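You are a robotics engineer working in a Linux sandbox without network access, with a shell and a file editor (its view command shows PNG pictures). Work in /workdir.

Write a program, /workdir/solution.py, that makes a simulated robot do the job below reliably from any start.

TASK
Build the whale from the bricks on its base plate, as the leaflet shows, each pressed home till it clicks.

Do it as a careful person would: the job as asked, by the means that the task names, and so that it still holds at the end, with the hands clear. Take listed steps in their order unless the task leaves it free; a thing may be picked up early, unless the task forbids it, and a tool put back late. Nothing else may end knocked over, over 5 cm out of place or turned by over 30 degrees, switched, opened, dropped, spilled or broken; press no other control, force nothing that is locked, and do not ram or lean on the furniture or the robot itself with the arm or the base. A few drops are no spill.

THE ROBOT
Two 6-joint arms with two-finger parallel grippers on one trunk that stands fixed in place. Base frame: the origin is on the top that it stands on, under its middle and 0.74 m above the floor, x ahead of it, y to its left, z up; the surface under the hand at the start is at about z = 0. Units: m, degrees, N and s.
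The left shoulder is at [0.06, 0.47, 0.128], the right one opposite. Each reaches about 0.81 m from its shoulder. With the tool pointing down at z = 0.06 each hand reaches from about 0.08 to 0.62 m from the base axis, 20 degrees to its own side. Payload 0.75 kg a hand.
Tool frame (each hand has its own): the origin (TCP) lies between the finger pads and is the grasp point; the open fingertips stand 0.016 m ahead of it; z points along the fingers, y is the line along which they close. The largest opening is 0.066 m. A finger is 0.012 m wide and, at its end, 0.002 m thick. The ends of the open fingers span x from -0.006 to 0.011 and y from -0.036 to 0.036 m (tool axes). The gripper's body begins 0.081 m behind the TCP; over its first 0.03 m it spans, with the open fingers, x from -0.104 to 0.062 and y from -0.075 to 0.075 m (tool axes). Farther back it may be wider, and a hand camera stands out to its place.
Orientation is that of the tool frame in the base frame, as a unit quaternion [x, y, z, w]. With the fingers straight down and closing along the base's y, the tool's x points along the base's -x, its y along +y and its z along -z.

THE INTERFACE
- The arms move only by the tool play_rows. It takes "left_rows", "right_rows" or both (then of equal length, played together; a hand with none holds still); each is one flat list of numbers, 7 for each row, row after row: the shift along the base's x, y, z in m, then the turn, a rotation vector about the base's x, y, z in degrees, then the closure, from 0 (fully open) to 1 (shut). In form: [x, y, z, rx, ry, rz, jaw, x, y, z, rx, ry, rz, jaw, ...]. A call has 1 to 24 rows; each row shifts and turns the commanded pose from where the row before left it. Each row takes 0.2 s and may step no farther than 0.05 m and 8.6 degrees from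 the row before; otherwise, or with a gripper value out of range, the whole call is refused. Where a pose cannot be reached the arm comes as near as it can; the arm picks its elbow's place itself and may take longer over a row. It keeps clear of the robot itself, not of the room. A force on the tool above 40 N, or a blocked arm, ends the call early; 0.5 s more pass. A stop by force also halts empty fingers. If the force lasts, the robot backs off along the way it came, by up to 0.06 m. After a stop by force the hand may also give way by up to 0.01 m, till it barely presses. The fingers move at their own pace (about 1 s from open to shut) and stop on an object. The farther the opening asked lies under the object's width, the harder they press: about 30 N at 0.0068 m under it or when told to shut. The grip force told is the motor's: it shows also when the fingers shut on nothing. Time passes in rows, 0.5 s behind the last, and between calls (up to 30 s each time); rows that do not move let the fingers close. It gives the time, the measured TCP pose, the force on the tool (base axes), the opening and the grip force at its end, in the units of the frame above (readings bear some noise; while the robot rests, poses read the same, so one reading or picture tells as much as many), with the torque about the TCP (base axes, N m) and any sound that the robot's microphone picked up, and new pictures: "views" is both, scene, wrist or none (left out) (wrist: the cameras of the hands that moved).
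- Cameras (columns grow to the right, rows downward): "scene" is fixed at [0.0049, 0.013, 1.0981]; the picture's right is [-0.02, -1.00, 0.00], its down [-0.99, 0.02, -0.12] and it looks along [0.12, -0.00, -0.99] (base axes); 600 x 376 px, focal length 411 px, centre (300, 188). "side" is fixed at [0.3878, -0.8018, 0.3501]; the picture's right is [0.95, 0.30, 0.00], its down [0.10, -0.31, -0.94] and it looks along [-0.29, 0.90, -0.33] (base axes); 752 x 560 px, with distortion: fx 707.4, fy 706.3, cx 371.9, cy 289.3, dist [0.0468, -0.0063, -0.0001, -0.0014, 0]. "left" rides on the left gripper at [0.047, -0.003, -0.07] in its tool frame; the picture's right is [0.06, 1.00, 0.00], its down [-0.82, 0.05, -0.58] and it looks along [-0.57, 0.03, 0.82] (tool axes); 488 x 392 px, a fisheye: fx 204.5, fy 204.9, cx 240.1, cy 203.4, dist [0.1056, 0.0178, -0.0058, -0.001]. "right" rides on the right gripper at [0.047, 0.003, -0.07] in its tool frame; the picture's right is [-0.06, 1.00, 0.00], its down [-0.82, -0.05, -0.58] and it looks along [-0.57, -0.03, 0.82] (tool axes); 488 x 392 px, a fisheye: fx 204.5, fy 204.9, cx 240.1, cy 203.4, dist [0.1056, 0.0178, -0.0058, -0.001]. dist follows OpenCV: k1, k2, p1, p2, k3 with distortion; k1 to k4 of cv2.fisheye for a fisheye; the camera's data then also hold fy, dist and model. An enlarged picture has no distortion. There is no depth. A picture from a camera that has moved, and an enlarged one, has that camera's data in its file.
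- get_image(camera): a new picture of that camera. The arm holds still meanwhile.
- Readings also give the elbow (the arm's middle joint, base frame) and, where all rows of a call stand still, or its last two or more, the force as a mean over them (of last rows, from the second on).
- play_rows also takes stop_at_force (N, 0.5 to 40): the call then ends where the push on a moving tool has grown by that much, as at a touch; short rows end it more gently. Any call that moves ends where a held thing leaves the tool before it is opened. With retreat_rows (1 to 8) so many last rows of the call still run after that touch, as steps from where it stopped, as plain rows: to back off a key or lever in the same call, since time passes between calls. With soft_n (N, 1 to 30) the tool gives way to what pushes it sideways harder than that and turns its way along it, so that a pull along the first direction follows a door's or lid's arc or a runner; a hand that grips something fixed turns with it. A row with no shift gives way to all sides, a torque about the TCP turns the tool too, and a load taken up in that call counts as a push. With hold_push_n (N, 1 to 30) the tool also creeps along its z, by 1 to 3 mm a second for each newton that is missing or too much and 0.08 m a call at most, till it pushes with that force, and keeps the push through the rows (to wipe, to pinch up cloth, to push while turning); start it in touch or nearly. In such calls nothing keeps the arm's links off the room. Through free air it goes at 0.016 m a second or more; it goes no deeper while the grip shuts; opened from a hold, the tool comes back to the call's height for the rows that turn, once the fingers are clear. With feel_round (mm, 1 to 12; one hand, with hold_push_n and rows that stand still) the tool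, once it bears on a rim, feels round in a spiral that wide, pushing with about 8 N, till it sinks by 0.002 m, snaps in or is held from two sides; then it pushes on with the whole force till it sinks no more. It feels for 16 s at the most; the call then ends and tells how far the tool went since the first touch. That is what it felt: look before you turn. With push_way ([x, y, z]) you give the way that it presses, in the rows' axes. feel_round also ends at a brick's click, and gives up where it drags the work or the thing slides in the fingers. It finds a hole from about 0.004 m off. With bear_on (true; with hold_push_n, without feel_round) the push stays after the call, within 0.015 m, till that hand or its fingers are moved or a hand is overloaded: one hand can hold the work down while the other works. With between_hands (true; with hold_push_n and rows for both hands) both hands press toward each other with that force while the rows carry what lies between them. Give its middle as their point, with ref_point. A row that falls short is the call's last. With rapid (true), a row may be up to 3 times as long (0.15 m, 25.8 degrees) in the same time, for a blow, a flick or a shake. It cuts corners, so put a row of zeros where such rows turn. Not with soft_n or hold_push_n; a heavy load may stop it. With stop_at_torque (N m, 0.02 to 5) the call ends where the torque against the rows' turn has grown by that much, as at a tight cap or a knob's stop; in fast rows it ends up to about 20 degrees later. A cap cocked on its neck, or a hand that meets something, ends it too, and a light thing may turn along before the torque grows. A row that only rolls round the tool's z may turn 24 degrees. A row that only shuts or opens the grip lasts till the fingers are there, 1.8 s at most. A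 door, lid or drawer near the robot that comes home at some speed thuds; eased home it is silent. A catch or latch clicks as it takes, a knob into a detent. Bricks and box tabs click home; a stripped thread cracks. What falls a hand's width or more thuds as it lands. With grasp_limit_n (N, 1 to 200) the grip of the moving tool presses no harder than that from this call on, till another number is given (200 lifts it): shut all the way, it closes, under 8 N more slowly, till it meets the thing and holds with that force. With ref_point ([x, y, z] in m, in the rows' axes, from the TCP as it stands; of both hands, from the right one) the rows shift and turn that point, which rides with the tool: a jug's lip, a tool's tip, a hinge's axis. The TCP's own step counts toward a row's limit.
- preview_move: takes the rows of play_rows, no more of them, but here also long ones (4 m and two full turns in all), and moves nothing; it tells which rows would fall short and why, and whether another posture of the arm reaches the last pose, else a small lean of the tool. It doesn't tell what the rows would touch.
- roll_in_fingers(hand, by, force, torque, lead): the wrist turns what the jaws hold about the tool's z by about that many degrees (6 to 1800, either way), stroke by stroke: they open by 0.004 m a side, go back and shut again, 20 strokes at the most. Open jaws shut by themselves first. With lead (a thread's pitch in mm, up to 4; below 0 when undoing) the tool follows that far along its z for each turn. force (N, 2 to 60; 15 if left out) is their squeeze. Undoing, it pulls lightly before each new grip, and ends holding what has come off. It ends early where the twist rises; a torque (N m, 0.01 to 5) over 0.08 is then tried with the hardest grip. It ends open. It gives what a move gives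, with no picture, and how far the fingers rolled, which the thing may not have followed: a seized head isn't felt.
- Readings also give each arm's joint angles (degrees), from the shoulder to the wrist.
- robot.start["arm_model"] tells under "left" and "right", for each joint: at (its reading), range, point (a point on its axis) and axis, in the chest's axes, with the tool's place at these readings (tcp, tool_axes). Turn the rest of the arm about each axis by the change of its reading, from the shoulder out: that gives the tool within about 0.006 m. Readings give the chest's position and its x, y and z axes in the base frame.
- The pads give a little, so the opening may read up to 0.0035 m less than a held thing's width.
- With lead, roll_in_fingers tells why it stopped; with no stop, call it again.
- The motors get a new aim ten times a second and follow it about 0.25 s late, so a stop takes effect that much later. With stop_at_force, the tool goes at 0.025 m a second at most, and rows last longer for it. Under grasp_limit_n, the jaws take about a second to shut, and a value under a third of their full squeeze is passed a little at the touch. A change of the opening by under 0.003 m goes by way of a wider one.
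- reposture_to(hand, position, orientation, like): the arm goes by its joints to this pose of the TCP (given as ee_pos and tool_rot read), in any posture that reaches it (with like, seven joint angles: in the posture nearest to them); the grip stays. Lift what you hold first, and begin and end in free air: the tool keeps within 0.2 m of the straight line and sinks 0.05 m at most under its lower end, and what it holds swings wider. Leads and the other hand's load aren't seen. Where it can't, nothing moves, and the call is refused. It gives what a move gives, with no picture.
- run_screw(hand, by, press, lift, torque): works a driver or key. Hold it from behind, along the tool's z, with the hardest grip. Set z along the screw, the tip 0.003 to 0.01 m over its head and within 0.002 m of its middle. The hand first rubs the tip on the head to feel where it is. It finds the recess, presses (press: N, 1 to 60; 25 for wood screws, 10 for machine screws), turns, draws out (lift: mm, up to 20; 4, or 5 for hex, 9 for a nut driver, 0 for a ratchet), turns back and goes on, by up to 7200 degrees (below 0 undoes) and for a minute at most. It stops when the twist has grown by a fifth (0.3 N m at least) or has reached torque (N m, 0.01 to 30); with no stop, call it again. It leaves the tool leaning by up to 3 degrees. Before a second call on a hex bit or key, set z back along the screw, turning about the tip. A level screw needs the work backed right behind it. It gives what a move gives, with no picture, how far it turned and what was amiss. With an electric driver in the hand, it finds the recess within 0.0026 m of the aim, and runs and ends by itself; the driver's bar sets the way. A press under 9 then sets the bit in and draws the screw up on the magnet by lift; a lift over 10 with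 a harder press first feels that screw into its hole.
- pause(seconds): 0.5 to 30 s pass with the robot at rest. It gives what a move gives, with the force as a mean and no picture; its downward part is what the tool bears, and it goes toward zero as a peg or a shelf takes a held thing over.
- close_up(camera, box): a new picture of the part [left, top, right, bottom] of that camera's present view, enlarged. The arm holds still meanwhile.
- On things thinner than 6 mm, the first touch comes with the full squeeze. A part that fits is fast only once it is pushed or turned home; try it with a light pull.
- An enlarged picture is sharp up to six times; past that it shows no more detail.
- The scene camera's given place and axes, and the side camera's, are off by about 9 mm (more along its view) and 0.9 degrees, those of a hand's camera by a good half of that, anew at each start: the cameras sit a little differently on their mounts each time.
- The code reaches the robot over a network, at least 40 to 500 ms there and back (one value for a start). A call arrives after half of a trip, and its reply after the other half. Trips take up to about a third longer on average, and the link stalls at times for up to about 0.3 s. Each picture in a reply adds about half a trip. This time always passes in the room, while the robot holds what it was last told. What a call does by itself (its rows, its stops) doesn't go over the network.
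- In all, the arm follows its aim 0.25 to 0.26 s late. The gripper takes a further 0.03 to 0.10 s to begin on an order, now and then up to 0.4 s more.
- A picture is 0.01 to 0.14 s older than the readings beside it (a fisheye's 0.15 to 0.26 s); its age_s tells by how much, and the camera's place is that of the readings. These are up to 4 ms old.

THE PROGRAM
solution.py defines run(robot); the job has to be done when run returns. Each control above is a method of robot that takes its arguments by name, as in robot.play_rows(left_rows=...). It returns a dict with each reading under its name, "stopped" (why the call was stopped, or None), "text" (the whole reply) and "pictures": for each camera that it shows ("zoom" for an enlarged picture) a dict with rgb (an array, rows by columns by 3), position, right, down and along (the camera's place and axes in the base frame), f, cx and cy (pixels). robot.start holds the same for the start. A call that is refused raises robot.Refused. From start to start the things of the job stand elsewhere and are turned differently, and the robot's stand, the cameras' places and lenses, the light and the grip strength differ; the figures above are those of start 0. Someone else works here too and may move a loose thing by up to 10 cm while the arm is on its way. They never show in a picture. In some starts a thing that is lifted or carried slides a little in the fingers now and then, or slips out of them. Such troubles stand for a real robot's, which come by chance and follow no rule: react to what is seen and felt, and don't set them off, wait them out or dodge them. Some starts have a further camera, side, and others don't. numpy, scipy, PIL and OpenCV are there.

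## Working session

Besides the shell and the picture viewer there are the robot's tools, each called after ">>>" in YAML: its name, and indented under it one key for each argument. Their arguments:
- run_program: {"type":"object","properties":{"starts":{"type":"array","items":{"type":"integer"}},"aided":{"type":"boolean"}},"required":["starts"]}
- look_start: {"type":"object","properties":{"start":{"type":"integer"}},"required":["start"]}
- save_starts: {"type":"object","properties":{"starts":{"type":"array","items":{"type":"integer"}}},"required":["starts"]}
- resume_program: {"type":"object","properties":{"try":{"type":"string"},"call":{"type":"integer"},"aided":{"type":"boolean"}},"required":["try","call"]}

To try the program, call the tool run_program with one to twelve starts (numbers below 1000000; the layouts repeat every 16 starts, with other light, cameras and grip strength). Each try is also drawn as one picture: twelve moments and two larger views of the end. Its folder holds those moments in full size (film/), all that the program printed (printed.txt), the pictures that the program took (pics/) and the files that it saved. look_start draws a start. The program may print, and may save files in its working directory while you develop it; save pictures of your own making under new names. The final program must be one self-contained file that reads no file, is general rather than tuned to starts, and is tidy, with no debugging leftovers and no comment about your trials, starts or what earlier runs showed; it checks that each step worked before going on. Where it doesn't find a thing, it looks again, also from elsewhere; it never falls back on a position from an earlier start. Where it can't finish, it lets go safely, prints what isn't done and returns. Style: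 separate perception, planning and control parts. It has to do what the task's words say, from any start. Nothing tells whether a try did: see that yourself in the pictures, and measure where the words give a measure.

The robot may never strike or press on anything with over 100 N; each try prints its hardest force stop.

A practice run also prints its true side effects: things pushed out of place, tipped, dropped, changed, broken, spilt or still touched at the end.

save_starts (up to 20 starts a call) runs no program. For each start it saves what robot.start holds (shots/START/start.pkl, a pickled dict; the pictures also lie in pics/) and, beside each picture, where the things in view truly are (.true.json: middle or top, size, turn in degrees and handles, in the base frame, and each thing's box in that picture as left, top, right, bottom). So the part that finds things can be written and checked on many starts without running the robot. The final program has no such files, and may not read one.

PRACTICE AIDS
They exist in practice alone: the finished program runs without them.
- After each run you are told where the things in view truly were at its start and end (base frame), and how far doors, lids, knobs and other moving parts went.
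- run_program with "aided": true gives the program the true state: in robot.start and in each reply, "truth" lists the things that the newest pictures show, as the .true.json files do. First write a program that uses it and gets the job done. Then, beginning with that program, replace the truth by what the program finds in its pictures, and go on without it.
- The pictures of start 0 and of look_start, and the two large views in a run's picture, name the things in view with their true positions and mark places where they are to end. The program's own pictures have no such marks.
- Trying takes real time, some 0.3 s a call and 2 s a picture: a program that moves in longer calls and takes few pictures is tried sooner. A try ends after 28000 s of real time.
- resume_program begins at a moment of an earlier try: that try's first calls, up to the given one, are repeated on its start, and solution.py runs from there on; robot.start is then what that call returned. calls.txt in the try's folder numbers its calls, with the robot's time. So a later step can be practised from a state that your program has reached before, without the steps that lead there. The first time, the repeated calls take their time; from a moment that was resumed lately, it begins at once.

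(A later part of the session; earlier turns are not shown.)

```bash
cd /workdir && ls && wc -l src/*.py && cat build.sh
```

```text
__pycache__
base0.py
build.sh
dev.py
e1.py
e2.py
e3.py
e4.py
ed.py
exp1.py
exp1b.py
kin0.py
lg.sh
ov.py
ov0.py
ovp.py
ovx.py
pics
plot.py
runs
shots
solution.py
src
src_025
start0
t1.py
t10.py
t11.py
t12.py
t13.py
t14.py
t15.py
t16.py
t17.py
t18.py
t19.py
t2.py
t20.py
t21.py
t22.py
t23.py
t24.py
t25.py
t26.py
t27.py
t28.py
t29.py
t3.py
t30.py
t31.py
t32.py
t33.py
t34.py
t35.py
t36.py
t36_0.pkl
t36_1.pkl
t37.py
t38.py
t4.py
t5.py
t6.py
t7.py
t8.py
t9.py
v
vs.py
   307 src/a_geometry.py
   181 src/b_fit.py
   166 src/c_hand.py
   393 src/d_scan.py
   123 src/e_table.py
   429 src/f_plan.py
   252 src/g_arm.py
   705 src/h_build.py
    26 src/z_debug.py
  2582 total
#!/bin/bash
cd /workdir
if [ "$1" = final ]; then cat src/[a-y]_*.py | grep -v '#DBG$' > solution.py
else cat src/[a-z]_*.py $1 > solution.py; fi
python3 -m py_compile solution.py && wc -l solution.py
```

```bash
cd /workdir && cat dev.py t32.py t11.py lg.sh vs.py ed.py ov0.py ov.py
```

```text
import glob,pickle,time,os
import numpy as np
np.set_printoptions(linewidth=220,suppress=True,precision=2)
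for f in sorted(glob.glob('/workdir/src/[a-z]_*.py')): exec(compile(open(f).read(),f,'exec'),globals())
def shape_of(n):
    if 'base' in n: return Shape(10,6,PLATE_H)
    h=PLATE_H if 'plate' in n else BRICK_H
    if 'round' in n: return Shape(2,2,h,'round')
    if 'slop' in n: return Shape(2,2,h,'slope')
    return Shape(6 if 'six' in n else 4 if 'four' in n else 3 if 'three' in n else 2,2,h)
def draw(pic,items,s=1,gamma=0.7):
    im=cv2.resize(((pic.rgb/255.)**gamma*255).astype(np.uint8),None,fx=s,fy=s,interpolation=cv2.INTER_CUBIC)
    for body,T,hid in items:
        P,_,k=visible_edges(pic,body,T,hid,1.2*MM)
        for p in (pic.project(apply(T,P))+.5)*s-.5: cv2.circle(im,tuple(np.round(p*16).astype(int)),8,(255,0,255),-1,cv2.LINE_AA,4)
    return im
def sheet(ims,cols,name='v/l.png',size=None):
    if size: ims=[cv2.resize(i,(size,size),interpolation=cv2.INTER_AREA) for i in ims]
    h=max(i.shape[0] for i in ims);w=max(i.shape[1] for i in ims)
    ims=[np.pad(i,((0,h-i.shape[0]),(0,w-i.shape[1]),(0,0))) for i in ims]
    while len(ims)%cols: ims.append(ims[0]*0)
    cv2.imwrite(name,np.vstack([np.hstack(ims[i:i+cols]) for i in range(0,len(ims),cols)])[:,:,::-1])
def last(n=1): return sorted(glob.glob('/workdir/runs/*'),key=os.path.getmtime)[-n]
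def mosaic(L):
    d=dict(L['scene']);z=4
    im=cv2.resize(d['rgb'],None,fx=z,fy=z,interpolation=cv2.INTER_CUBIC)
    for b,t in L['tiles']: im[b[1]*z:b[3]*z,b[0]*z:b[2]*z]=t['rgb']
    d.update(rgb=im,f=d['f']*z,cx=d['cx']*z,cy=d['cy']*z)
    return Picture(d)
def mosaic(L):
    d=dict(L['scene']);z=4
    im=cv2.resize(d['rgb'],None,fx=z,fy=z,interpolation=cv2.INTER_CUBIC)
    for b,t in L['tiles']:
        part=im[b[1]*z:b[3]*z,b[0]*z:b[2]*z]
        part[:]=np.clip(t['rgb']*(part.mean((0,1))/t['rgb'].mean((0,1))),0,255)
    d.update(rgb=im,f=d['f']*z,cx=d['cx']*z,cy=d['cy']*z)
    return Picture(d)
def kind_of(n):
    s=shape_of(n)
    for k in LOOSE_KINDS+[BASE_PLATE]:
        if (k.shape.columns,k.shape.height,k.shape.form)==(s.columns,s.height,s.form) and (k.name.split()[0]==n.split()[0] or 'base' in n): return k
def tints(g):
    im=np.zeros(g.visible.shape+(3,),np.uint8);im[g.bare]=(90,70,30)
    im[g.other]=255;im[g.green]=(0,200,0)
    return im.transpose(1,0,2)[::-1,::-1]
def load_shots(run):
    d=run if os.path.isdir(run) else glob.glob('/workdir/runs/'+run+'*')[0]
    return {s['n']:s for f in sorted(glob.glob(d+'/shots*.pkl')) for s in pickle.load(open(f,'rb'))}
def pic_of(s):
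    p=Picture(dict(rgb=cv2.imdecode(s['jpg'],1),position=s['frame'][:3,3],right=s['frame'][:3,0],down=s['frame'][:3,1],along=s['frame'][:3,2],f=s['focal'][0],fy=s['focal'][1],cx=s['centre'][0]+.5,cy=s['centre'][1]+.5,model=s['model'],dist=s['dist']))
    return p
def body_of(d): return Fingers(d) if isinstance(d,float) else Body([(Shape(*m[:4]),m[4]) for m in d])
def render(s,size=None,overlay=True):
    p=pic_of(s);im=draw(p,[(body_of(b),T,None) for _,b,T,_ in s['items']] if overlay else [])
    if size: im=cv2.resize(im,(size,size*im.shape[0]//im.shape[1]),interpolation=cv2.INTER_AREA)
    cv2.putText(im,'%d %s '%(s['n'],s['tag'])+' '.join('%.2f'%i[3] for i in s['items']),(3,14),0,.45,(255,255,0),1)
    return im
from dev import *
import sys
ims=[]
for run,n,kind in (('022_start39',43,GREY_2X6),('022_start39',45,GREY_2X6),('024_start37',57,GREY_2X6),('024_start37',60,GREY_2X6)):
    S=load_shots(run)
    s=S[n];e=s['extra'];p=pic_of(s);tb=Table();tb.base=e['base'];tb.board=e['board'];tb.built=LEAFLET[:2]
    covers=[(body_of(b),T,m) for b,T,m in e['covers']]
    t0=time.process_time();f=tb.see_base(p,covers,.3);tb.base=p.frame@f.pose;print(f.score)
    P=tb.see_stray(p,covers,kind,tb.base[:3,3]);print(STATE['log'][-1][:150],time.process_time()-t0)
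    if P is None: continue
    print(show(inverse(tb.base@LEAFLET[2].seat)@P))
    ims.append(draw(p,[(GREY_2X6.body,inverse(p.frame)@P,None)]))
sheet(ims,2)
from dev import *
import json
def truth_table(k):
    T=[]
    files=[pickle.load(open(f,'rb')) for f in glob.glob(f'runs/017_start{k+16}/log.pkl')]
    things=[t for L in files for t in L['truth']+L['start']['truth']]
    for f in glob.glob(f'shots/{k}/pics/*.true.json'): things+=json.load(open(f))['things']
    for t in things:
        if all(np.hypot(*(np.array(t['centre'][:2])-u['centre'][:2]))>.01 or t['name']!=u['name'] for u in T): T.append(t)
    S=pickle.load(open(f'shots/{k}/start.pkl','rb'))
    tb=Table()
    b=[t for t in T if 'board' in t['name']]
    tb.board=flat_pose(*b[0]['centre'][:2],0,b[0]['yaw']*DEG) if b else upright(find_board(Picture(S['pictures']['scene']))[0],0)
    for t in T:
        if 'base' in t['name']: tb.base=flat_pose(*t['centre'][:2],.008,t['yaw']*DEG)
        elif any(w in t['name'] for w in ('brick','plate')): tb.note(kind_of(t['name']),flat_pose(*t['centre'][:2],t['foot_top_z'][0],t['yaw']*DEG))
    return tb,[Reach(Chain(S,s)) for s in ('left','right')]
if __name__=='__main__':
  for k in range(16):
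    tb,R=truth_table(k);t0=time.time();opts=[]
    for _ in range(2):
        tb.base=tb.base@flat_pose(0,0,0,np.pi);P=Planner(tb,R);opts.append((sum(min(P.best_seater(s)[0],20) for s in LEAFLET),tb.base))
    tb.base=min(opts,key=lambda o:o[0])[1];o='%2d n%d %.1f:'%(k,len(tb.loose),min(o[0] for o in opts))
    sh=Planner(tb,R).better_place_for_base(LEAFLET,.03)
    if sh is not None: o+=str(sh*1e3);tb.base=pose(sh)@tb.base
    o+='%.1f'%max(Planner(tb,R).best_seater(s)[0] for s in LEAFLET)
    for s in LEAFLET:
        P=Planner(tb,R);c=[p for p in tb.loose if p.kind is s.kind]
        if not c: o+=' none';tb.built.append(s);continue
        p=c[0];pl=P.fetching(s,p,R,1.3,.002)
        if pl is None: o+=' [BLOCKED %s]'%s.kind.name
        else:
            room=pl[1].fit_in(tb.standing(p.pose),low_obstacles(tb,R,p))
            o+=' %s%s%s'%('LR'[R.index(pl[0])],'' if pl[2] else '>' if pl[1].plain else '>!','' if room>.005 else '(%.1f)'%(room*1e3))
            tb.forget(p)
            if not pl[2]:
                P=Planner(tb,R);f=P.free_spot(s,pl[1].tips,pl[0],P.best_seater(s)[1],p.pose[:3,3])
                if f is None: o+='NOSPOT'
        tb.forget(p);tb.built.append(s)
    print(o,'t%.0f'%(time.time()-t0))
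#!/bin/bash
# usage: lg.sh run_startN [pattern]  -> condensed log
grep -E "${2:-STEP|lies|heard|SURE|SETBACK|plan|put down|press}" runs/$1/log.txt | sed 's/  */ /g' | cut -c1-${3:-130}
from dev import *
import sys
# usage: vs.py size cols run:n,n,n run:n ...   (n negative -> no overlay)
size,cols=int(sys.argv[1]),int(sys.argv[2]);ims=[]
for a in sys.argv[3:]:
    r,ns=a.split(':');S=load_shots(r)
    ims+=[render(S[abs(int(n))],size,n[0]!='-') for n in ns.split(',')]
sheet(ims,cols)
def sub(f,*pairs):
    f='/workdir/src/'+f;s=open(f).read()
    for a,b in zip(pairs[::2],pairs[1::2]):
        assert s.count(a)==1,(f,s.count(a),a)
        s=s.replace(a,b)
    open(f,'w').write(s)
def between(f,a,b,new):
    f='/workdir/src/'+f;s=open(f).read();i=s.index(a);j=s.index(b,i+1) if b else len(s)
    open(f,'w').write(s[:i]+new+s[j:])
STATE["until"]=1500; STATE["most"]=7
SEED_DROPS = False
STATE["until"]=1700; STATE["most"]=16
DROPS = {0: (0, 0), 2: (1.5, 2), 3: (0, 0), 4: (-5, 0), 6: (4, 0), 7: (0, 0), 8: (0, 4), 10: (0, 13), 11: (2, 1)}
_look = Builder.look_down_on
def _drop(self, arm, grip):
    base = _look(self, arm, grip)
    k = len(self.table.built)
    if arm.load is not None and k in DROPS:
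        dx, dy = DROPS.pop(k)
        if dx or dy:
            goal = base @ pose((dx * MM, dy * MM, 0)) @ grip
            arm.follow([raised(goal, arm.tips[2, 3] - goal[2, 3])])
        log("DROP", show(inverse(base @ LEAFLET[k].seat) @ arm.tips @ arm.held))
        load, arm.load = arm.load, None
        arm.grip(36 * MM); arm.load = load; arm.grip(0.0)
    return base
if SEED_DROPS: Builder.look_down_on = _drop
```

```bash
cd /workdir && cat src/h_build.py
```

```text
# =============================================================================
# Control: the job
# =============================================================================

def surroundings(place, shape, margin):
    """The corners of a box round a part."""
    low, high = np.r_[-shape.half - margin, 0], np.r_[shape.half + margin, shape.height + STUD_H]
    return apply(place, list(itertools.product(*zip(low, high))))


def studs_under(table, step):
    """The studs that the step's part is to grip, in its seat's frame."""
    studs = apply(inverse(step.seat), table.assembly.studs())
    return studs[(np.abs(studs) < np.r_[step.kind.shape.half, MM]).all(1)]


def finger_room(table, tips):
    """How far the fingertips, at that pose in the base plate's frame, stay above the studs next to them."""
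    ends = apply(tips, [(x, y, 0) for x in (-TIP_HALF, TIP_HALF) for y in (-20 * MM, 20 * MM)])
    offsets = ends[:, None] - (table.assembly.studs() + (0, 0, STUD_H))
    return offsets[np.linalg.norm(offsets[..., :2], axis=2) < 10 * MM, 2].min(initial=np.inf)


def lie_of(shape, place):
    """How a part lies at `place` in its seat's frame: how far it is aside, and how high."""
    lies = place @ flat_pose(0, 0, 0, wrap(yaw_of(place), shape.symmetry) - yaw_of(place))
    feet = np.c_[shape.outline, np.zeros(len(shape.outline))] * 0.75
    log("lies", show(difference(lies, np.eye(4))), "aside %.2f" % (np.linalg.norm((apply(lies, feet) - feet)[:, :2], axis=1).max() / MM))  #DBG
    return np.linalg.norm((apply(lies, feet) - feet)[:, :2], axis=1).max(), lies[2, 3]


def side_step(table, step):
    """A shift in the base plate's frame that keeps the step's part off its neighbour while it comes down."""
    for other in table.built:
        way = step.seat[0, 3] - other.seat[0, 3]
        beside = other.seat[2, 3] + other.kind.shape.height > step.seat[2, 3] + MM
        lengths = [np.abs(apply(s.seat, s.kind.shape.corners)[:, 0] - s.seat[0, 3]).max() for s in (step, other)]
        if beside and abs(way) < sum(lengths) + 3 * MM:
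            return pose((np.sign(way) * 3 * MM, 0, 0))
    return np.eye(4)


class Builder:
    """Builds the whale step by step, checking each move with the cameras."""

    ATTEMPTS = 6
    RELAY_COST = 1.3
    LOOKOUTS = [(0.07, 0.24), (0.22, 0.47), (0.13, 0.07), (0.24, 0.26), (0.4, 0.46), (0.36, 0.22), (0.28, 0.05)]
    RESTING, ENTERED = STUD_H + 0.1 * MM, STUD_H - 1.8 * MM
    PATIENCE = 4000

    def __init__(self, robot):
        self.robot, self.ear = robot, Ear()
        self.arms = {arm.reach: arm for arm in (Arm(robot, "left", self.ear), Arm(robot, "right", self.ear))}
        self.table = Table()
        self.at_work = None
        self.wanted_room = Planner.LEAST_ROOM
        self.on_studs = False
        self.lost_at = self.left_at = None

    @property
    def planner(self):
        return Planner(self.table, list(self.arms))

    def persist(self, action, *arguments):
        """Do something, and try again after a setback."""
        for attempt in range(self.ATTEMPTS):
            if attempt and self.clock() > self.PATIENCE:
                break
            try:
                if attempt:
                    self.recover()
                return action(*arguments)
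            except Setback as setback:
                print("Setback:", setback)
                log("SETBACK", setback)  #DBG
                STATE["setbacks"] += 1  #DBG
                if STATE["setbacks"] >= STATE["most"]: break  #DBG
        raise Setback("too many setbacks")

    def clock(self):
        return max(arm.clock for arm in self.arms.values())

    def drop_caution(self):
        self.wanted_room = Planner.LEAST_ROOM
        for reach in self.arms:
            reach.caution = 0.0

    def build(self):
        for arm in self.arms.values():
            self.park(arm)
        self.persist(self.get_bearings)
        self.persist(self.sweep, 0.85, lambda: sum(part.known for part in self.table.loose) >= len(LEAFLET))
        for step in LEAFLET:
            log("==== STEP", len(self.table.built), step.kind.name)  #DBG
            self.drop_caution()
            self.lost_at, self.left_at, self.ear.clicked = None, None, False
            self.persist(self.add, step)
            self.table.built.append(step)
            save()  #DBG

    # --- getting about -------------------------------------------------------

    def park(self, arm):
        goal = hand_down(0.3, 1.02 * arm.reach.shoulder[1], 0.2, 0.0)
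        if self.at_work is arm:
            self.travel(arm, goal)
            self.at_work = None
        elif np.linalg.norm(difference(goal, arm.tips)[:3]) > 0.03:
            arm.follow([raised(arm.tips, max(0.2 - arm.tips[2, 3], 0)), goal])

    def travel(self, arm, goal):
        if self.at_work not in (None, arm):
            self.park(self.at_work)
        self.at_work = arm
        log("travel", arm.side, show(goal))  #DBG
        if STATE["clock"] > STATE["until"]: save(); raise SystemExit  #DBG
        arm.follow(self.planner.route(arm.reach, arm.tips, goal, arm.outline()), 0.045)
        if np.linalg.norm(difference(goal, arm.tips)[:3]) > 20 * MM:
            raise Setback("the %s hand did not get where it was sent" % arm.side)

    def recover(self):
        """Get the hand free and empty, and see what lies under it."""
        arm, table = self.at_work, self.table
        if arm is None:
            return
        load, arm.load = arm.load, None
        caught = self.on_studs or arm.stopped
        arm.relax()
        arm.grip((1 - arm.closure) * OPEN_WIDTH)
        if load is not None and arm.grips_a_part and not caught:
            arm.load = load
            arm.rise(25 * MM)
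            return self.put_down(arm, next(step for step in LEAFLET if step.kind is load), arm.reach)
        if arm.closure == 1 and arm.opening > 4 * MM:
            self.let_go(arm, max(arm.opening + 4 * MM, 38 * MM))
        arm.rise(max(LOOSE_TOP + Planner.HOVER - arm.tips[2, 3], 15 * MM))
        arm.grip(OPEN_WIDTH)
        if load is not None:
            self.lost_at = arm.tips[:3, 3]
        known = [part for part in table.loose if part.kind is load and part.score > Sighting.CLEAR]
        self.scan(arm)
        if sum(part.kind is load and part.score > Sighting.CLEAR for part in table.loose) > len(known):
            self.lost_at = None

    # --- taking stock --------------------------------------------------------

    def overhead_picture(self):
        """The scene camera's picture, with the work area put together from enlarged tiles."""
        zoom = 4
        data = dict(self.robot.get_image(camera="scene")["pictures"]["scene"])
        whole = Picture(data)
        mosaic = cv2.resize(whole.rgb, None, fx=zoom, fy=zoom, interpolation=cv2.INTER_CUBIC)
        area = np.array([(x, y, 0) for x in np.arange(-0.06, 0.53, 0.02) for y in np.arange(-0.52, 0.6, 0.02)])
        pixels = whole.project(apply(inverse(whole.frame), area))
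        size = whole.size // zoom
        for corner in np.unique(pixels[whole.contains(pixels)] // size, axis=0).astype(int) * size:
            box = np.r_[corner, np.minimum(corner + size, whole.size)]
            tile = self.robot.close_up(camera="scene", box=box.tolist())["pictures"]["zoom"]["rgb"]
            piece = mosaic[box[1] * zoom:box[3] * zoom, box[0] * zoom:box[2] * zoom]
            tile = cv2.resize(tile, piece.shape[1::-1])
            piece[:] = np.clip(tile * (piece.mean((0, 1)) / np.maximum(tile.mean((0, 1)), 1)), 0, 255)
        data.update({key: data[key] * zoom for key in ("f", "fy", "cx", "cy") if key in data}, rgb=mosaic)
        return Picture(data)

    def survey(self):
        """Map the table from above, with both arms out of the way."""
        if self.at_work is not None:
            self.park(self.at_work)
        self.table.see_from_above(self.overhead_picture())
        for arm in self.arms.values():
            if self.table.base is None:
                self.table.see_from_above(Picture(self.robot.get_image(camera=arm.side)["pictures"][arm.side]))
        if self.table.base is None:
            raise Setback("the base plate is not to be seen")

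    def choose_heading(self):
        """The bare base plate is alike from both ends: point the whale so that its seats are easiest to reach."""
        options = []
        for _ in range(2):
            self.table.base = self.table.base @ flat_pose(0, 0, 0, np.pi)
            planner = self.planner
            options.append((sum(min(planner.best_seater(step)[0], 20) for step in LEAFLET), self.table.base))
        self.table.base = min(options, key=lambda option: option[0])[1]
        log("heading", [o[0] for o in options], show(self.table.base))  #DBG

    def get_bearings(self):
        """Map the table and calibrate the arms, so that all three cameras see the base plate at one place."""
        table, arms, places = self.table, list(self.arms.values()), []
        self.survey()
        self.choose_heading()
        from_above = table.base
        for arm in arms:
            self.find_fingers(arm)
            track = object()
            for side in (-1, 1):
                self.view_base(arm, side * 25 * DEG, side * 40 * MM, track)
            places.append(table.base)
        if not (alike(*places, 50 * MM, 9 * DEG) and alike(table.base, from_above, 65 * MM, 9 * DEG)):
            raise Setback("the base plate has moved")
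        swings = np.array([np.cross((0, 0, 1), table.base[:3, 3] - arm.reach.shoulder) for arm in arms])
        turns = np.linalg.solve(swings[:, :2].T * (1, -1), difference(places[1], places[0])[:2])
        for arm, turn in zip(arms, turns):
            arm.calibration.offsets[0] += turn * arm.chain.axes[0, 2]
        table.base = nudged(table.base, turns[1] * np.r_[swings[1], 0, 0, 1])
        table.correct_overview(difference(table.base, from_above))
        log("bearings", turns / DEG, show(difference(places[1], places[0])), show(difference(table.base, from_above)))  #DBG

    def find_fingers(self, arm):
        """Measure where the hand's camera sits, by a look at the fingers against the plain board."""
        side, best = np.sign(arm.reach.shoulder[1]), 0.0
        for along, turn in ((0.3, 0), (0.2, 15), (0.26, -15)):
            self.travel(arm, hand_down(*apply(self.table.board, (-side * along, -0.02, 0.1)), (turn - side * 90) * DEG))
            mount, score = arm.find_own_fingers()
            if score > best:
                arm.mount, best = mount, score
            if best > 0.9:
                break
        if best < 0.6:
            raise Setback("the %s camera does not show its fingers" % arm.side)
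        arm.set_opening(OPEN_WIDTH)

    def view_base(self, arm, turn=0.0, aside=0.0, track=None):
        """Find the base plate from a height at which the hand's camera shows all of it; returns the picture."""
        table = self.table
        height = max(0.1, apply(table.base, table.assembly.corners())[:, 2].max() + 0.06)
        tips = hand_down(*table.base[:2, 3], height, arm.reach.bearing(table.base[:3, 3]) + turn)
        tips[:3, 3] = arm.reach.towards(apply(tips, (0.02, aside, 0)), 40 * MM)
        self.travel(arm, tips)
        picture = arm.look(surroundings(table.base, BASE_PLATE.shape, 60 * MM))
        fit = table.see_base(picture, arm.covers(2 * MM), FAIR_FIT - 0.12 * (self.lost_at is not None))
        if fit is None:
            self.survey()
            raise Setback("the base plate is not where it was")
        table.base = table.standing(arm.learn_from(fit, track, Board.FLOOR))
        picture.frame = arm.camera
        log("calib %.2f" % fit.score, fit.rivalled, show(table.base), arm.calibration.offsets / DEG)  #DBG
        return picture

    def scan(self, arm, radius=0.13):
        """Map what lies round the hand; returns the sightings."""
        picture = arm.look()
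        if arm.load is not None:
            self.measure_grip(arm, picture)
        middle = arm.tips[:3, 3]
        seen = self.table.see_from_hand(picture, arm.covers(2 * MM), middle, radius)
        for part in seen:
            part.inspected |= (part.whole or part.score > Sighting.CLEAR) and part.distance(middle) < 0.06
        return seen

    def sweep(self, most_seen, done):
        """Scan the places of which the overhead camera sees at most that share, the worst first, till done."""
        overview, lookouts = self.table.overview, []
        for reach, (x, y) in itertools.product(self.arms, self.LOOKOUTS):
            point = np.array([x, y * np.sign(reach.shoulder[1]), 0.13])
            near = np.linalg.norm(overview.points[..., :2] - point[:2], axis=2) < 0.09
            lookouts.append((overview.bare[near].mean(), reach, point))
        for seen, reach, point in sorted(lookouts, key=lambda lookout: lookout[0]):
            if done() or seen > most_seen:
                return
            planner = self.planner
            views = [hand_down(*point, yaw) for yaw in np.arange(-180, 180, 45) * DEG]
            self.arms[reach].set_opening(OPEN_WIDTH)
            self.travel(self.arms[reach], min(views, key=lambda tips: planner.strain(reach, tips)))
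            self.scan(self.arms[reach], 0.17)

    def search(self, kind):
        """Look for a missing part from above, then with the hands."""
        self.survey()
        self.sweep(1.0, lambda: self.table.candidates(kind))
        if not self.table.candidates(kind):
            self.lost_at = self.table.base[:3, 3]
            raise Setback("no %s is to be found" % kind.name)

    # --- dragging things into reach ------------------------------------------

    def drag(self, arm, tips, shift):
        """Set the shut fingertips among the studs of a thing and drag it by the shift."""
        arm.grip(0.0)
        arm.follow([raised(tips, arm.tips[2, 3] - tips[2, 3]), raised(tips, STUD_H + 4 * MM)], 10 * MM)
        arm.hop(tips, 2.0)
        arm.drag(shift, 3.0)
        arm.relax()
        arm.rise(20 * MM)
        arm.set_opening(OPEN_WIDTH)

    def bring_base_into_reach(self):
        """Drag the base plate a little if the arms can hardly reach the seats that are left."""
        shift = self.planner.better_place_for_base(LEAFLET[len(self.table.built):], 45 * MM)
        reach, grip = (None, None) if shift is None else self.planner.dragging_base(shift)
        if reach is None:
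            return
        log("drag base", shift / MM)  #DBG
        arm = self.arms[reach]
        arm.set_opening(OPEN_WIDTH)
        self.look_down_on(arm, grip)
        self.drag(arm, self.table.base @ grip, shift)
        self.table.base = pose(shift) @ self.table.base
        self.look_down_on(arm, grip)

    def drag_free(self, part):
        """Drag a part to where the fingers get round it; returns the arm, which then stands over it."""
        way = self.planner.freeing(part)
        if way is None:
            self.drop_caution()
            raise Setback("the fingers can't get round the %s" % part.kind.name)
        reach, grip, shift = way
< truncated lines 310-437 >
...    self.press_home(arm, step, self.press_on(arm, step, table.base, height))
            return True
        self.lift(arm)
        if arm.held[2, 2] < -0.99 and self.planner.seating(reach, step, inverse(arm.held))[0] < Planner.MOST_STRAIN:
            self.seat(arm, step)
            return True
        self.put_down(arm, step, self.planner.best_seater(step)[1])
        return False

    def comes_free(self, arm):
        """Raise the held part a little and see whether the base plate stays down; if it comes along, go back."""
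        start, area = arm.tips, surroundings(self.table.base, BASE_PLATE.shape, 15 * MM)
        self.on_studs = True
        base = self.measure_base(arm, arm.look(area), self.table.base, arm.covers())
        arm.rise(10 * MM)
        picture = arm.look(area)
        fit = fit_edges(picture, self.table.assembly, inverse(picture.frame) @ base, information_of(8 * MM, 3 * DEG),
                        cover(*arm.covers()))
        moved = difference(picture.frame @ fit.pose, base)
        log("comes free %.2f" % fit.score, show(moved))  #DBG
        self.on_studs = fit.score < FAIR_FIT or moved[2] > 4 * MM or np.linalg.norm(moved[3:5]) > 2.5 * DEG
        if self.on_studs:
            arm.follow([start], 5 * MM)
        return not self.on_studs

    def close_in(self, arm, kind, place, grip, flat=True):
        """Bring the fingers just above the part at `place` and look at it once more; returns its pose."""
        table, goal = self.table, place @ grip
        over = raised(goal, max(apply(place, kind.shape.corners)[:, 2].max() + STUD_H + 8 * MM - goal[2, 3],
                                self.planner.low.lift_over(apply(goal, arm.outline()), 0.0) + 5 * MM))
        level = raised(goal, arm.tips[2, 3] - goal[2, 3])
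        if abs(wrap(hand_yaw(goal) - hand_yaw(arm.tips))) > 20 * DEG:
            self.travel(arm, level)
        arm.follow([level, over], 15 * MM)
        picture = arm.look(surroundings(place, kind.shape, 8 * MM))
        hidden = cover(*arm.covers(), (table.assembly, inverse(picture.frame) @ table.base, -1 * MM))
        if flat:
            fit = fit_standing(picture, kind.body, place, kind.shape.height, 7 * MM, np.arange(-6, 7, 3) * DEG, hidden, 0.6 * MM)
        else:
            fit = fit_near(picture, kind, [inverse(picture.frame) @ place], hidden)
        shot("take", picture, (kind.body, fit))  #DBG
        log("take %.2f" % fit.score, show(difference(arm.camera @ fit.pose, place)), arm.calibration.offsets / DEG, "leeway %.0f" % (arm.reach.leeway(goal) / MM))  #DBG
        if fit.score < FAIR_FIT:
            raise Setback("the %s is no longer where it was" % kind.name)
        return upright(arm.learn_from(fit, floor=floor_at(table.board, place[:3, 3]))) if flat else arm.camera @ fit.pose

    def take(self, arm, kind, place, grasp, flat=True):
        """Shut the fingers on the part that lies at `place`."""
        arm.set_opening(grasp.opening)
        place = self.close_in(arm, kind, place, grasp.tips, flat)
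        goal = place @ grasp.tips
        arm.follow([raised(goal, arm.tips[2, 3] - goal[2, 3]), goal], 8 * MM)
        if not arm.settle(goal, 0.9 * MM if grasp.tips[2, 3] < PLATE_H else 2 * MM):
            if arm.reach.leeway(goal) < 15 * MM:
                arm.reach.caution += max(arm.reach.leeway(goal), 0) + 4 * MM
            else:
                self.wanted_room += 1.5 * MM
            raise Setback("the fingers don't get down beside the %s" % kind.name)
        arm.grip(0.0)
        log("grip %.1f" % (arm.opening / MM), show(difference(goal, arm.tips)))  #DBG
        if not arm.grips_a_part:
            raise Setback("the fingers missed the %s" % kind.name)
        arm.load, arm.held = kind, inverse(arm.tips) @ place
        arm.held[1, 3] = inverse(grasp.tips)[1, 3]
        self.on_studs, self.lost_at = False, None
        self.table.forget(*self.table.parts_near(place[:3, 3], Table.SAME_PLACE))

    def lift(self, arm):
        arm.rise(22 * MM)
        self.ear.clicked = False
        self.measure_grip(arm, arm.look(surroundings(arm.tips @ arm.held, arm.load.shape, 8 * MM)), steady=False)

    def measure_grip(self, arm, picture, base=None, steady=True):
        """See how the part sits in the fingers; it may have slid or swung. The whale on `base` may hide some of it."""
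        kind = arm.load
        swings = [pose(rotation=rot((0, angle * DEG, 0))) for angle in (0, -14, 14, -28, 28)]
        whale = [] if base is None else [(self.table.assembly, inverse(picture.frame) @ base, -0.5 * MM)]
        fit = fit_near(picture, kind, [inverse(arm.mount) @ swing @ arm.held for swing in swings],
                       cover(arm.covers()[0], *whale), steady)
        shot("held", picture, (kind.body, fit))  #DBG
        log("  held %.2f" % fit.score, "slid", show(difference(arm.mount @ fit.pose, arm.held)), "at", (arm.mount @ fit.pose)[:3, 3] / MM)  #DBG
        if fit.score < FAIR_FIT - 0.07:
            raise Setback("the %s is not to be seen in the fingers" % kind.name)
        arm.held = arm.mount @ fit.pose

    def put_down(self, arm, step, taker):
        """Lay the held part where the arm with the reach `taker` can take it again."""
        kind, table = arm.load, self.table
        for _ in range(4):
            grip = laying(kind.shape, arm.held)
            place = self.planner.free_spot(step, grip, arm.reach, taker, arm.tips[:3, 3])
            if place is None:
                break
            log("put down", show(place))  #DBG
            self.travel(arm, raised(place @ grip, LOOSE_TOP + HEADROOM - place[2, 3]))
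            self.scan(arm)
            grip = laying(kind.shape, arm.held)
            if self.planner.room_for(kind.shape, place, grip) < 3 * MM:
                continue
            goal = place @ grip
            arm.follow([raised(goal, arm.tips[2, 3] - goal[2, 3]), raised(goal, 3 * MM)], 10 * MM)
            if arm.tips[2, 3] - goal[2, 3] < 8 * MM:
                arm.press(2.0, max(arm.tips[2, 3] - goal[2, 3], 0))
            if arm.tips[2, 3] - goal[2, 3] < 3.5 * MM:
                table.note(kind, upright(arm.tips @ arm.held, place[2, 3]))
                return self.let_go(arm, 44 * MM)
            table.note(None, place)
            arm.relax()
            arm.rise(25 * MM)
        raise Setback("there is no room to put the %s down" % kind.name)

    def let_go(self, arm, opening):
        arm.load = None
        arm.relax()
        arm.grip(opening)
        arm.rise(26 * MM)

    # --- seating a part ------------------------------------------------------

    def look_down_on(self, arm, grip):
        """Bring the hand over the pose `grip` in the base plate's frame, and see where the base plate is."""
        table = self.table
        for _ in range(4):
            expected, goal = table.base, table.base @ grip
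            if not self.planner.attainable(arm.reach, goal):
                raise Setback("the base plate is out of reach")
            lift = Obstacles(assembly_boxes(table)).lift_over(apply(goal, arm.outline()), 20 * MM)
            self.travel(arm, raised(goal, max(lift + HEADROOM, 20 * MM)))
            picture = arm.look(surroundings(expected, BASE_PLATE.shape, 15 * MM))
            if arm.load is not None:
                self.measure_grip(arm, picture)
            fit = table.see_base(picture, arm.covers())
            if fit is None:
                self.survey()
                continue
            base = arm.learn_from(fit, floor=Board.FLOOR)
            table.base = table.standing(base)
            log("hover %.2f" % fit.score, fit.rivalled, show(difference(base, expected)), arm.calibration.offsets / DEG)  #DBG
            if fit.rivalled and not alike(base, expected, 7 * MM):
                self.view_base(arm)
            elif alike(base @ grip, goal, 20 * MM, 10 * DEG):
                return base
        raise Setback("the base plate is not where it was")

    def measure_base(self, arm, picture, base, covers):
        """The base plate's pose, from a picture that shows it close to `base`."""
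        assembly, hidden = self.table.assembly, cover(*covers)
        fit = fit_edges(picture, assembly, inverse(picture.frame) @ base, information_of(8 * MM, 3 * DEG), hidden)
        if fit.score < 0.5:
            level = assembly.corners()[:, 2].mean()
            fit = max(fit, fit_standing(picture, assembly, base, level, 7 * MM, np.arange(-2, 3, 2) * DEG, hidden),
                      key=lambda item: item.score)
        shot("seat", picture, (assembly, fit))  #DBG
        log("  base %.2f" % fit.score, "moved", show(difference(picture.frame @ fit.pose, base)))  #DBG
        if fit.score < FAIR_FIT:
            raise Setback("the base plate is not where it was")
        self.table.base = self.table.standing(picture.frame @ fit.pose)
        return picture.frame @ fit.pose

    def seat(self, arm, step):
        self.press_home(arm, step, self.press_on(arm, step, *self.set_on(arm, step)))

    def set_on(self, arm, step):
        """Set the part lightly on the studs till it is seen to lie right. Returns the base plate's pose and the gap.

        Each landing that misses shifts the aim of the next ones.
        """
        table, shape = self.table, step.kind.shape
        seat = self.planner.seating(arm.reach, step, inverse(arm.held))[1]
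        base = self.look_down_on(arm, seat @ inverse(arm.held))
        landings, just_landed, bias = 0, False, np.zeros(2)
        for _ in range(20):
            lies = inverse(base @ seat) @ arm.tips @ arm.held
            aside, height = lie_of(shape, lies)
            room = finger_room(table, seat @ inverse(arm.held))
            if just_landed:
                bias = np.clip(bias - (0.7 if landings > 1 else 0.25) * lies[:2, 3], -4 * MM, 4 * MM)
            rest = base @ seat @ pose((*bias, self.RESTING)) @ inverse(arm.held)
            allowed = np.interp(landings, (2, 8), (0.55 * MM, 1.0 * MM)) + 0.8 * MM * (height < self.ENTERED)
            if aside < allowed and height < self.RESTING + 0.6 * MM:
                return base, height
            self.on_studs = False
            if room < -3.4 * MM or not self.planner.attainable(arm.reach, rest):
                raise Setback("the %s has slid too far in the fingers" % step.kind.name)
            lean = tilt_of(inverse(rest) @ arm.tips_at(arm.trimmed(rest, arm.joints)))
            just_landed = height < 12 * MM and lean < 1.6 * DEG
            if just_landed:
                self.on_studs, landings = True, landings + 1
                arm.hop(rest, 3.0)
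            else:
                self.come_close(arm, rest, base @ side_step(table, step) @ inverse(base))
            picture = arm.look(surroundings(base @ seat, shape, 22 * MM))
            self.measure_grip(arm, picture, base)
            base = self.measure_base(arm, picture, base, arm.covers())
        raise Setback("the %s does not find its studs" % step.kind.name)

    def press_on(self, arm, step, base, gap):
        """Press the held part down by the gap and let go; only lightly where the fingers would jam among the studs."""
        self.on_studs, bottom = True, arm.tips[2, 3] - gap
        if finger_room(self.table, inverse(base) @ raised(arm.tips, -gap)) <= 0:
            arm.press(4.5, 0.0)
        else:
            for force in (min(7 + 2.8 * len(studs_under(self.table, step)), 30), 33):
                arm.press(force, max(arm.tips[2, 3] - bottom, 0))
                if self.ear.clicked:
                    break
        self.lost_at = arm.tips[:3, 3]
        self.let_go(arm, 39 * MM)
        return base

    def come_close(self, arm, rest, aside):
        """Go to just above `rest`, shifted aside, and leaning so that the wrist's last step sets the hand upright."""
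        goal = arm.tips_at(arm.trimmed(raised(aside @ rest, 3.5 * MM), arm.joints_for(rest, arm.joints)))
        clear = raised(arm.tips, max(goal[2, 3] + 3 * MM - arm.tips[2, 3], 0))
        arm.follow([clear, raised(goal, clear[2, 3] - goal[2, 3]), goal], 8 * MM)

    def press_home(self, arm, step, base):
        """Push on the part's studs till it is seen to be down and has clicked."""
        kind, shape, studs = step.kind, step.kind.shape, studs_under(self.table, step)
        for pushes in range(4):
            picture = arm.look(surroundings(base @ step.seat, shape, 22 * MM))
            back = inverse(picture.frame)
            base = self.measure_base(arm, picture, base, arm.covers() + [(kind.body, back @ base @ step.seat, 3 * MM)])
            hidden = cover(*arm.covers(), (self.table.assembly, back @ base, -0.3 * MM))
            fit = fit_near(picture, kind, [back @ base @ step.seat @ pose((0, 0, 0 if self.ear.clicked else 2 * MM))], hidden, True)
            shot("sure", picture, (kind.body, fit))  #DBG
            lies = inverse(base @ step.seat) @ picture.frame @ fit.pose
            gap, aside = apply(lies, studs)[:, 2].max(), lie_of(shape, lies)[0]
            there = fit.score > FAIR_FIT - 0.07 and aside < 2.5 * MM and gap > -3 * MM
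            log("SURE %.2f" % fit.score, "gap %.1f" % (gap / MM), "click", self.ear.clicked)  #DBG
            if self.ear.clicked and (gap < 1.6 * MM or pushes or not there):
                return
            if pushes == 3 and there and gap < 1.6 * MM:
                return print("The %s is down, but no click was heard." % kind.name)
            if not there or pushes == 3 or (gap > self.ENTERED and pushes > (0 if aside > MM else 1)):
                self.left_at = picture.frame @ fit.pose if there else None
                raise Setback("the %s is not seated" % kind.name)
            middle = np.r_[np.clip(studs.mean(0)[:2], shape.studs.min(0), shape.studs.max(0)), shape.height + STUD_H]
            top = hand_down(*apply(base @ step.seat @ lies, middle), hand_yaw(arm.tips))
            arm.grip(PITCH - TIP_THICK)
            arm.follow([raised(top, arm.tips[2, 3] - top[2, 3]), raised(top, 4 * MM)], 8 * MM)
            arm.hop(top, 3.0)
            arm.press(min(14 + 2 * len(studs) + 6 * pushes, 33), max(lies[2, 3], 0))
            arm.relax()
            arm.rise(16 * MM)
            arm.grip(44 * MM)

    def finish(self):
        """Put down what is still held and take the hand away."""
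        arm = self.at_work
        if arm is not None:
            if arm.load is not None:
                self.persist(self.recover)
            self.park(arm)


def run(robot):
    builder = Builder(robot)
    for stage in (builder.build, builder.finish):
        try:
            stage()
        except Exception as trouble:
            print("Stopped:", trouble)
            if not isinstance(trouble, Setback): import traceback; print(traceback.format_exc()[-900:])  #DBG
        finally:  #DBG
            save()  #DBG
    left = [step.kind.name for step in LEAFLET[len(builder.table.built):]]
    print("Not placed: " + ", ".join(left) if left else "The whale is built.")
    print("clock", STATE["clock"])  #DBG
```

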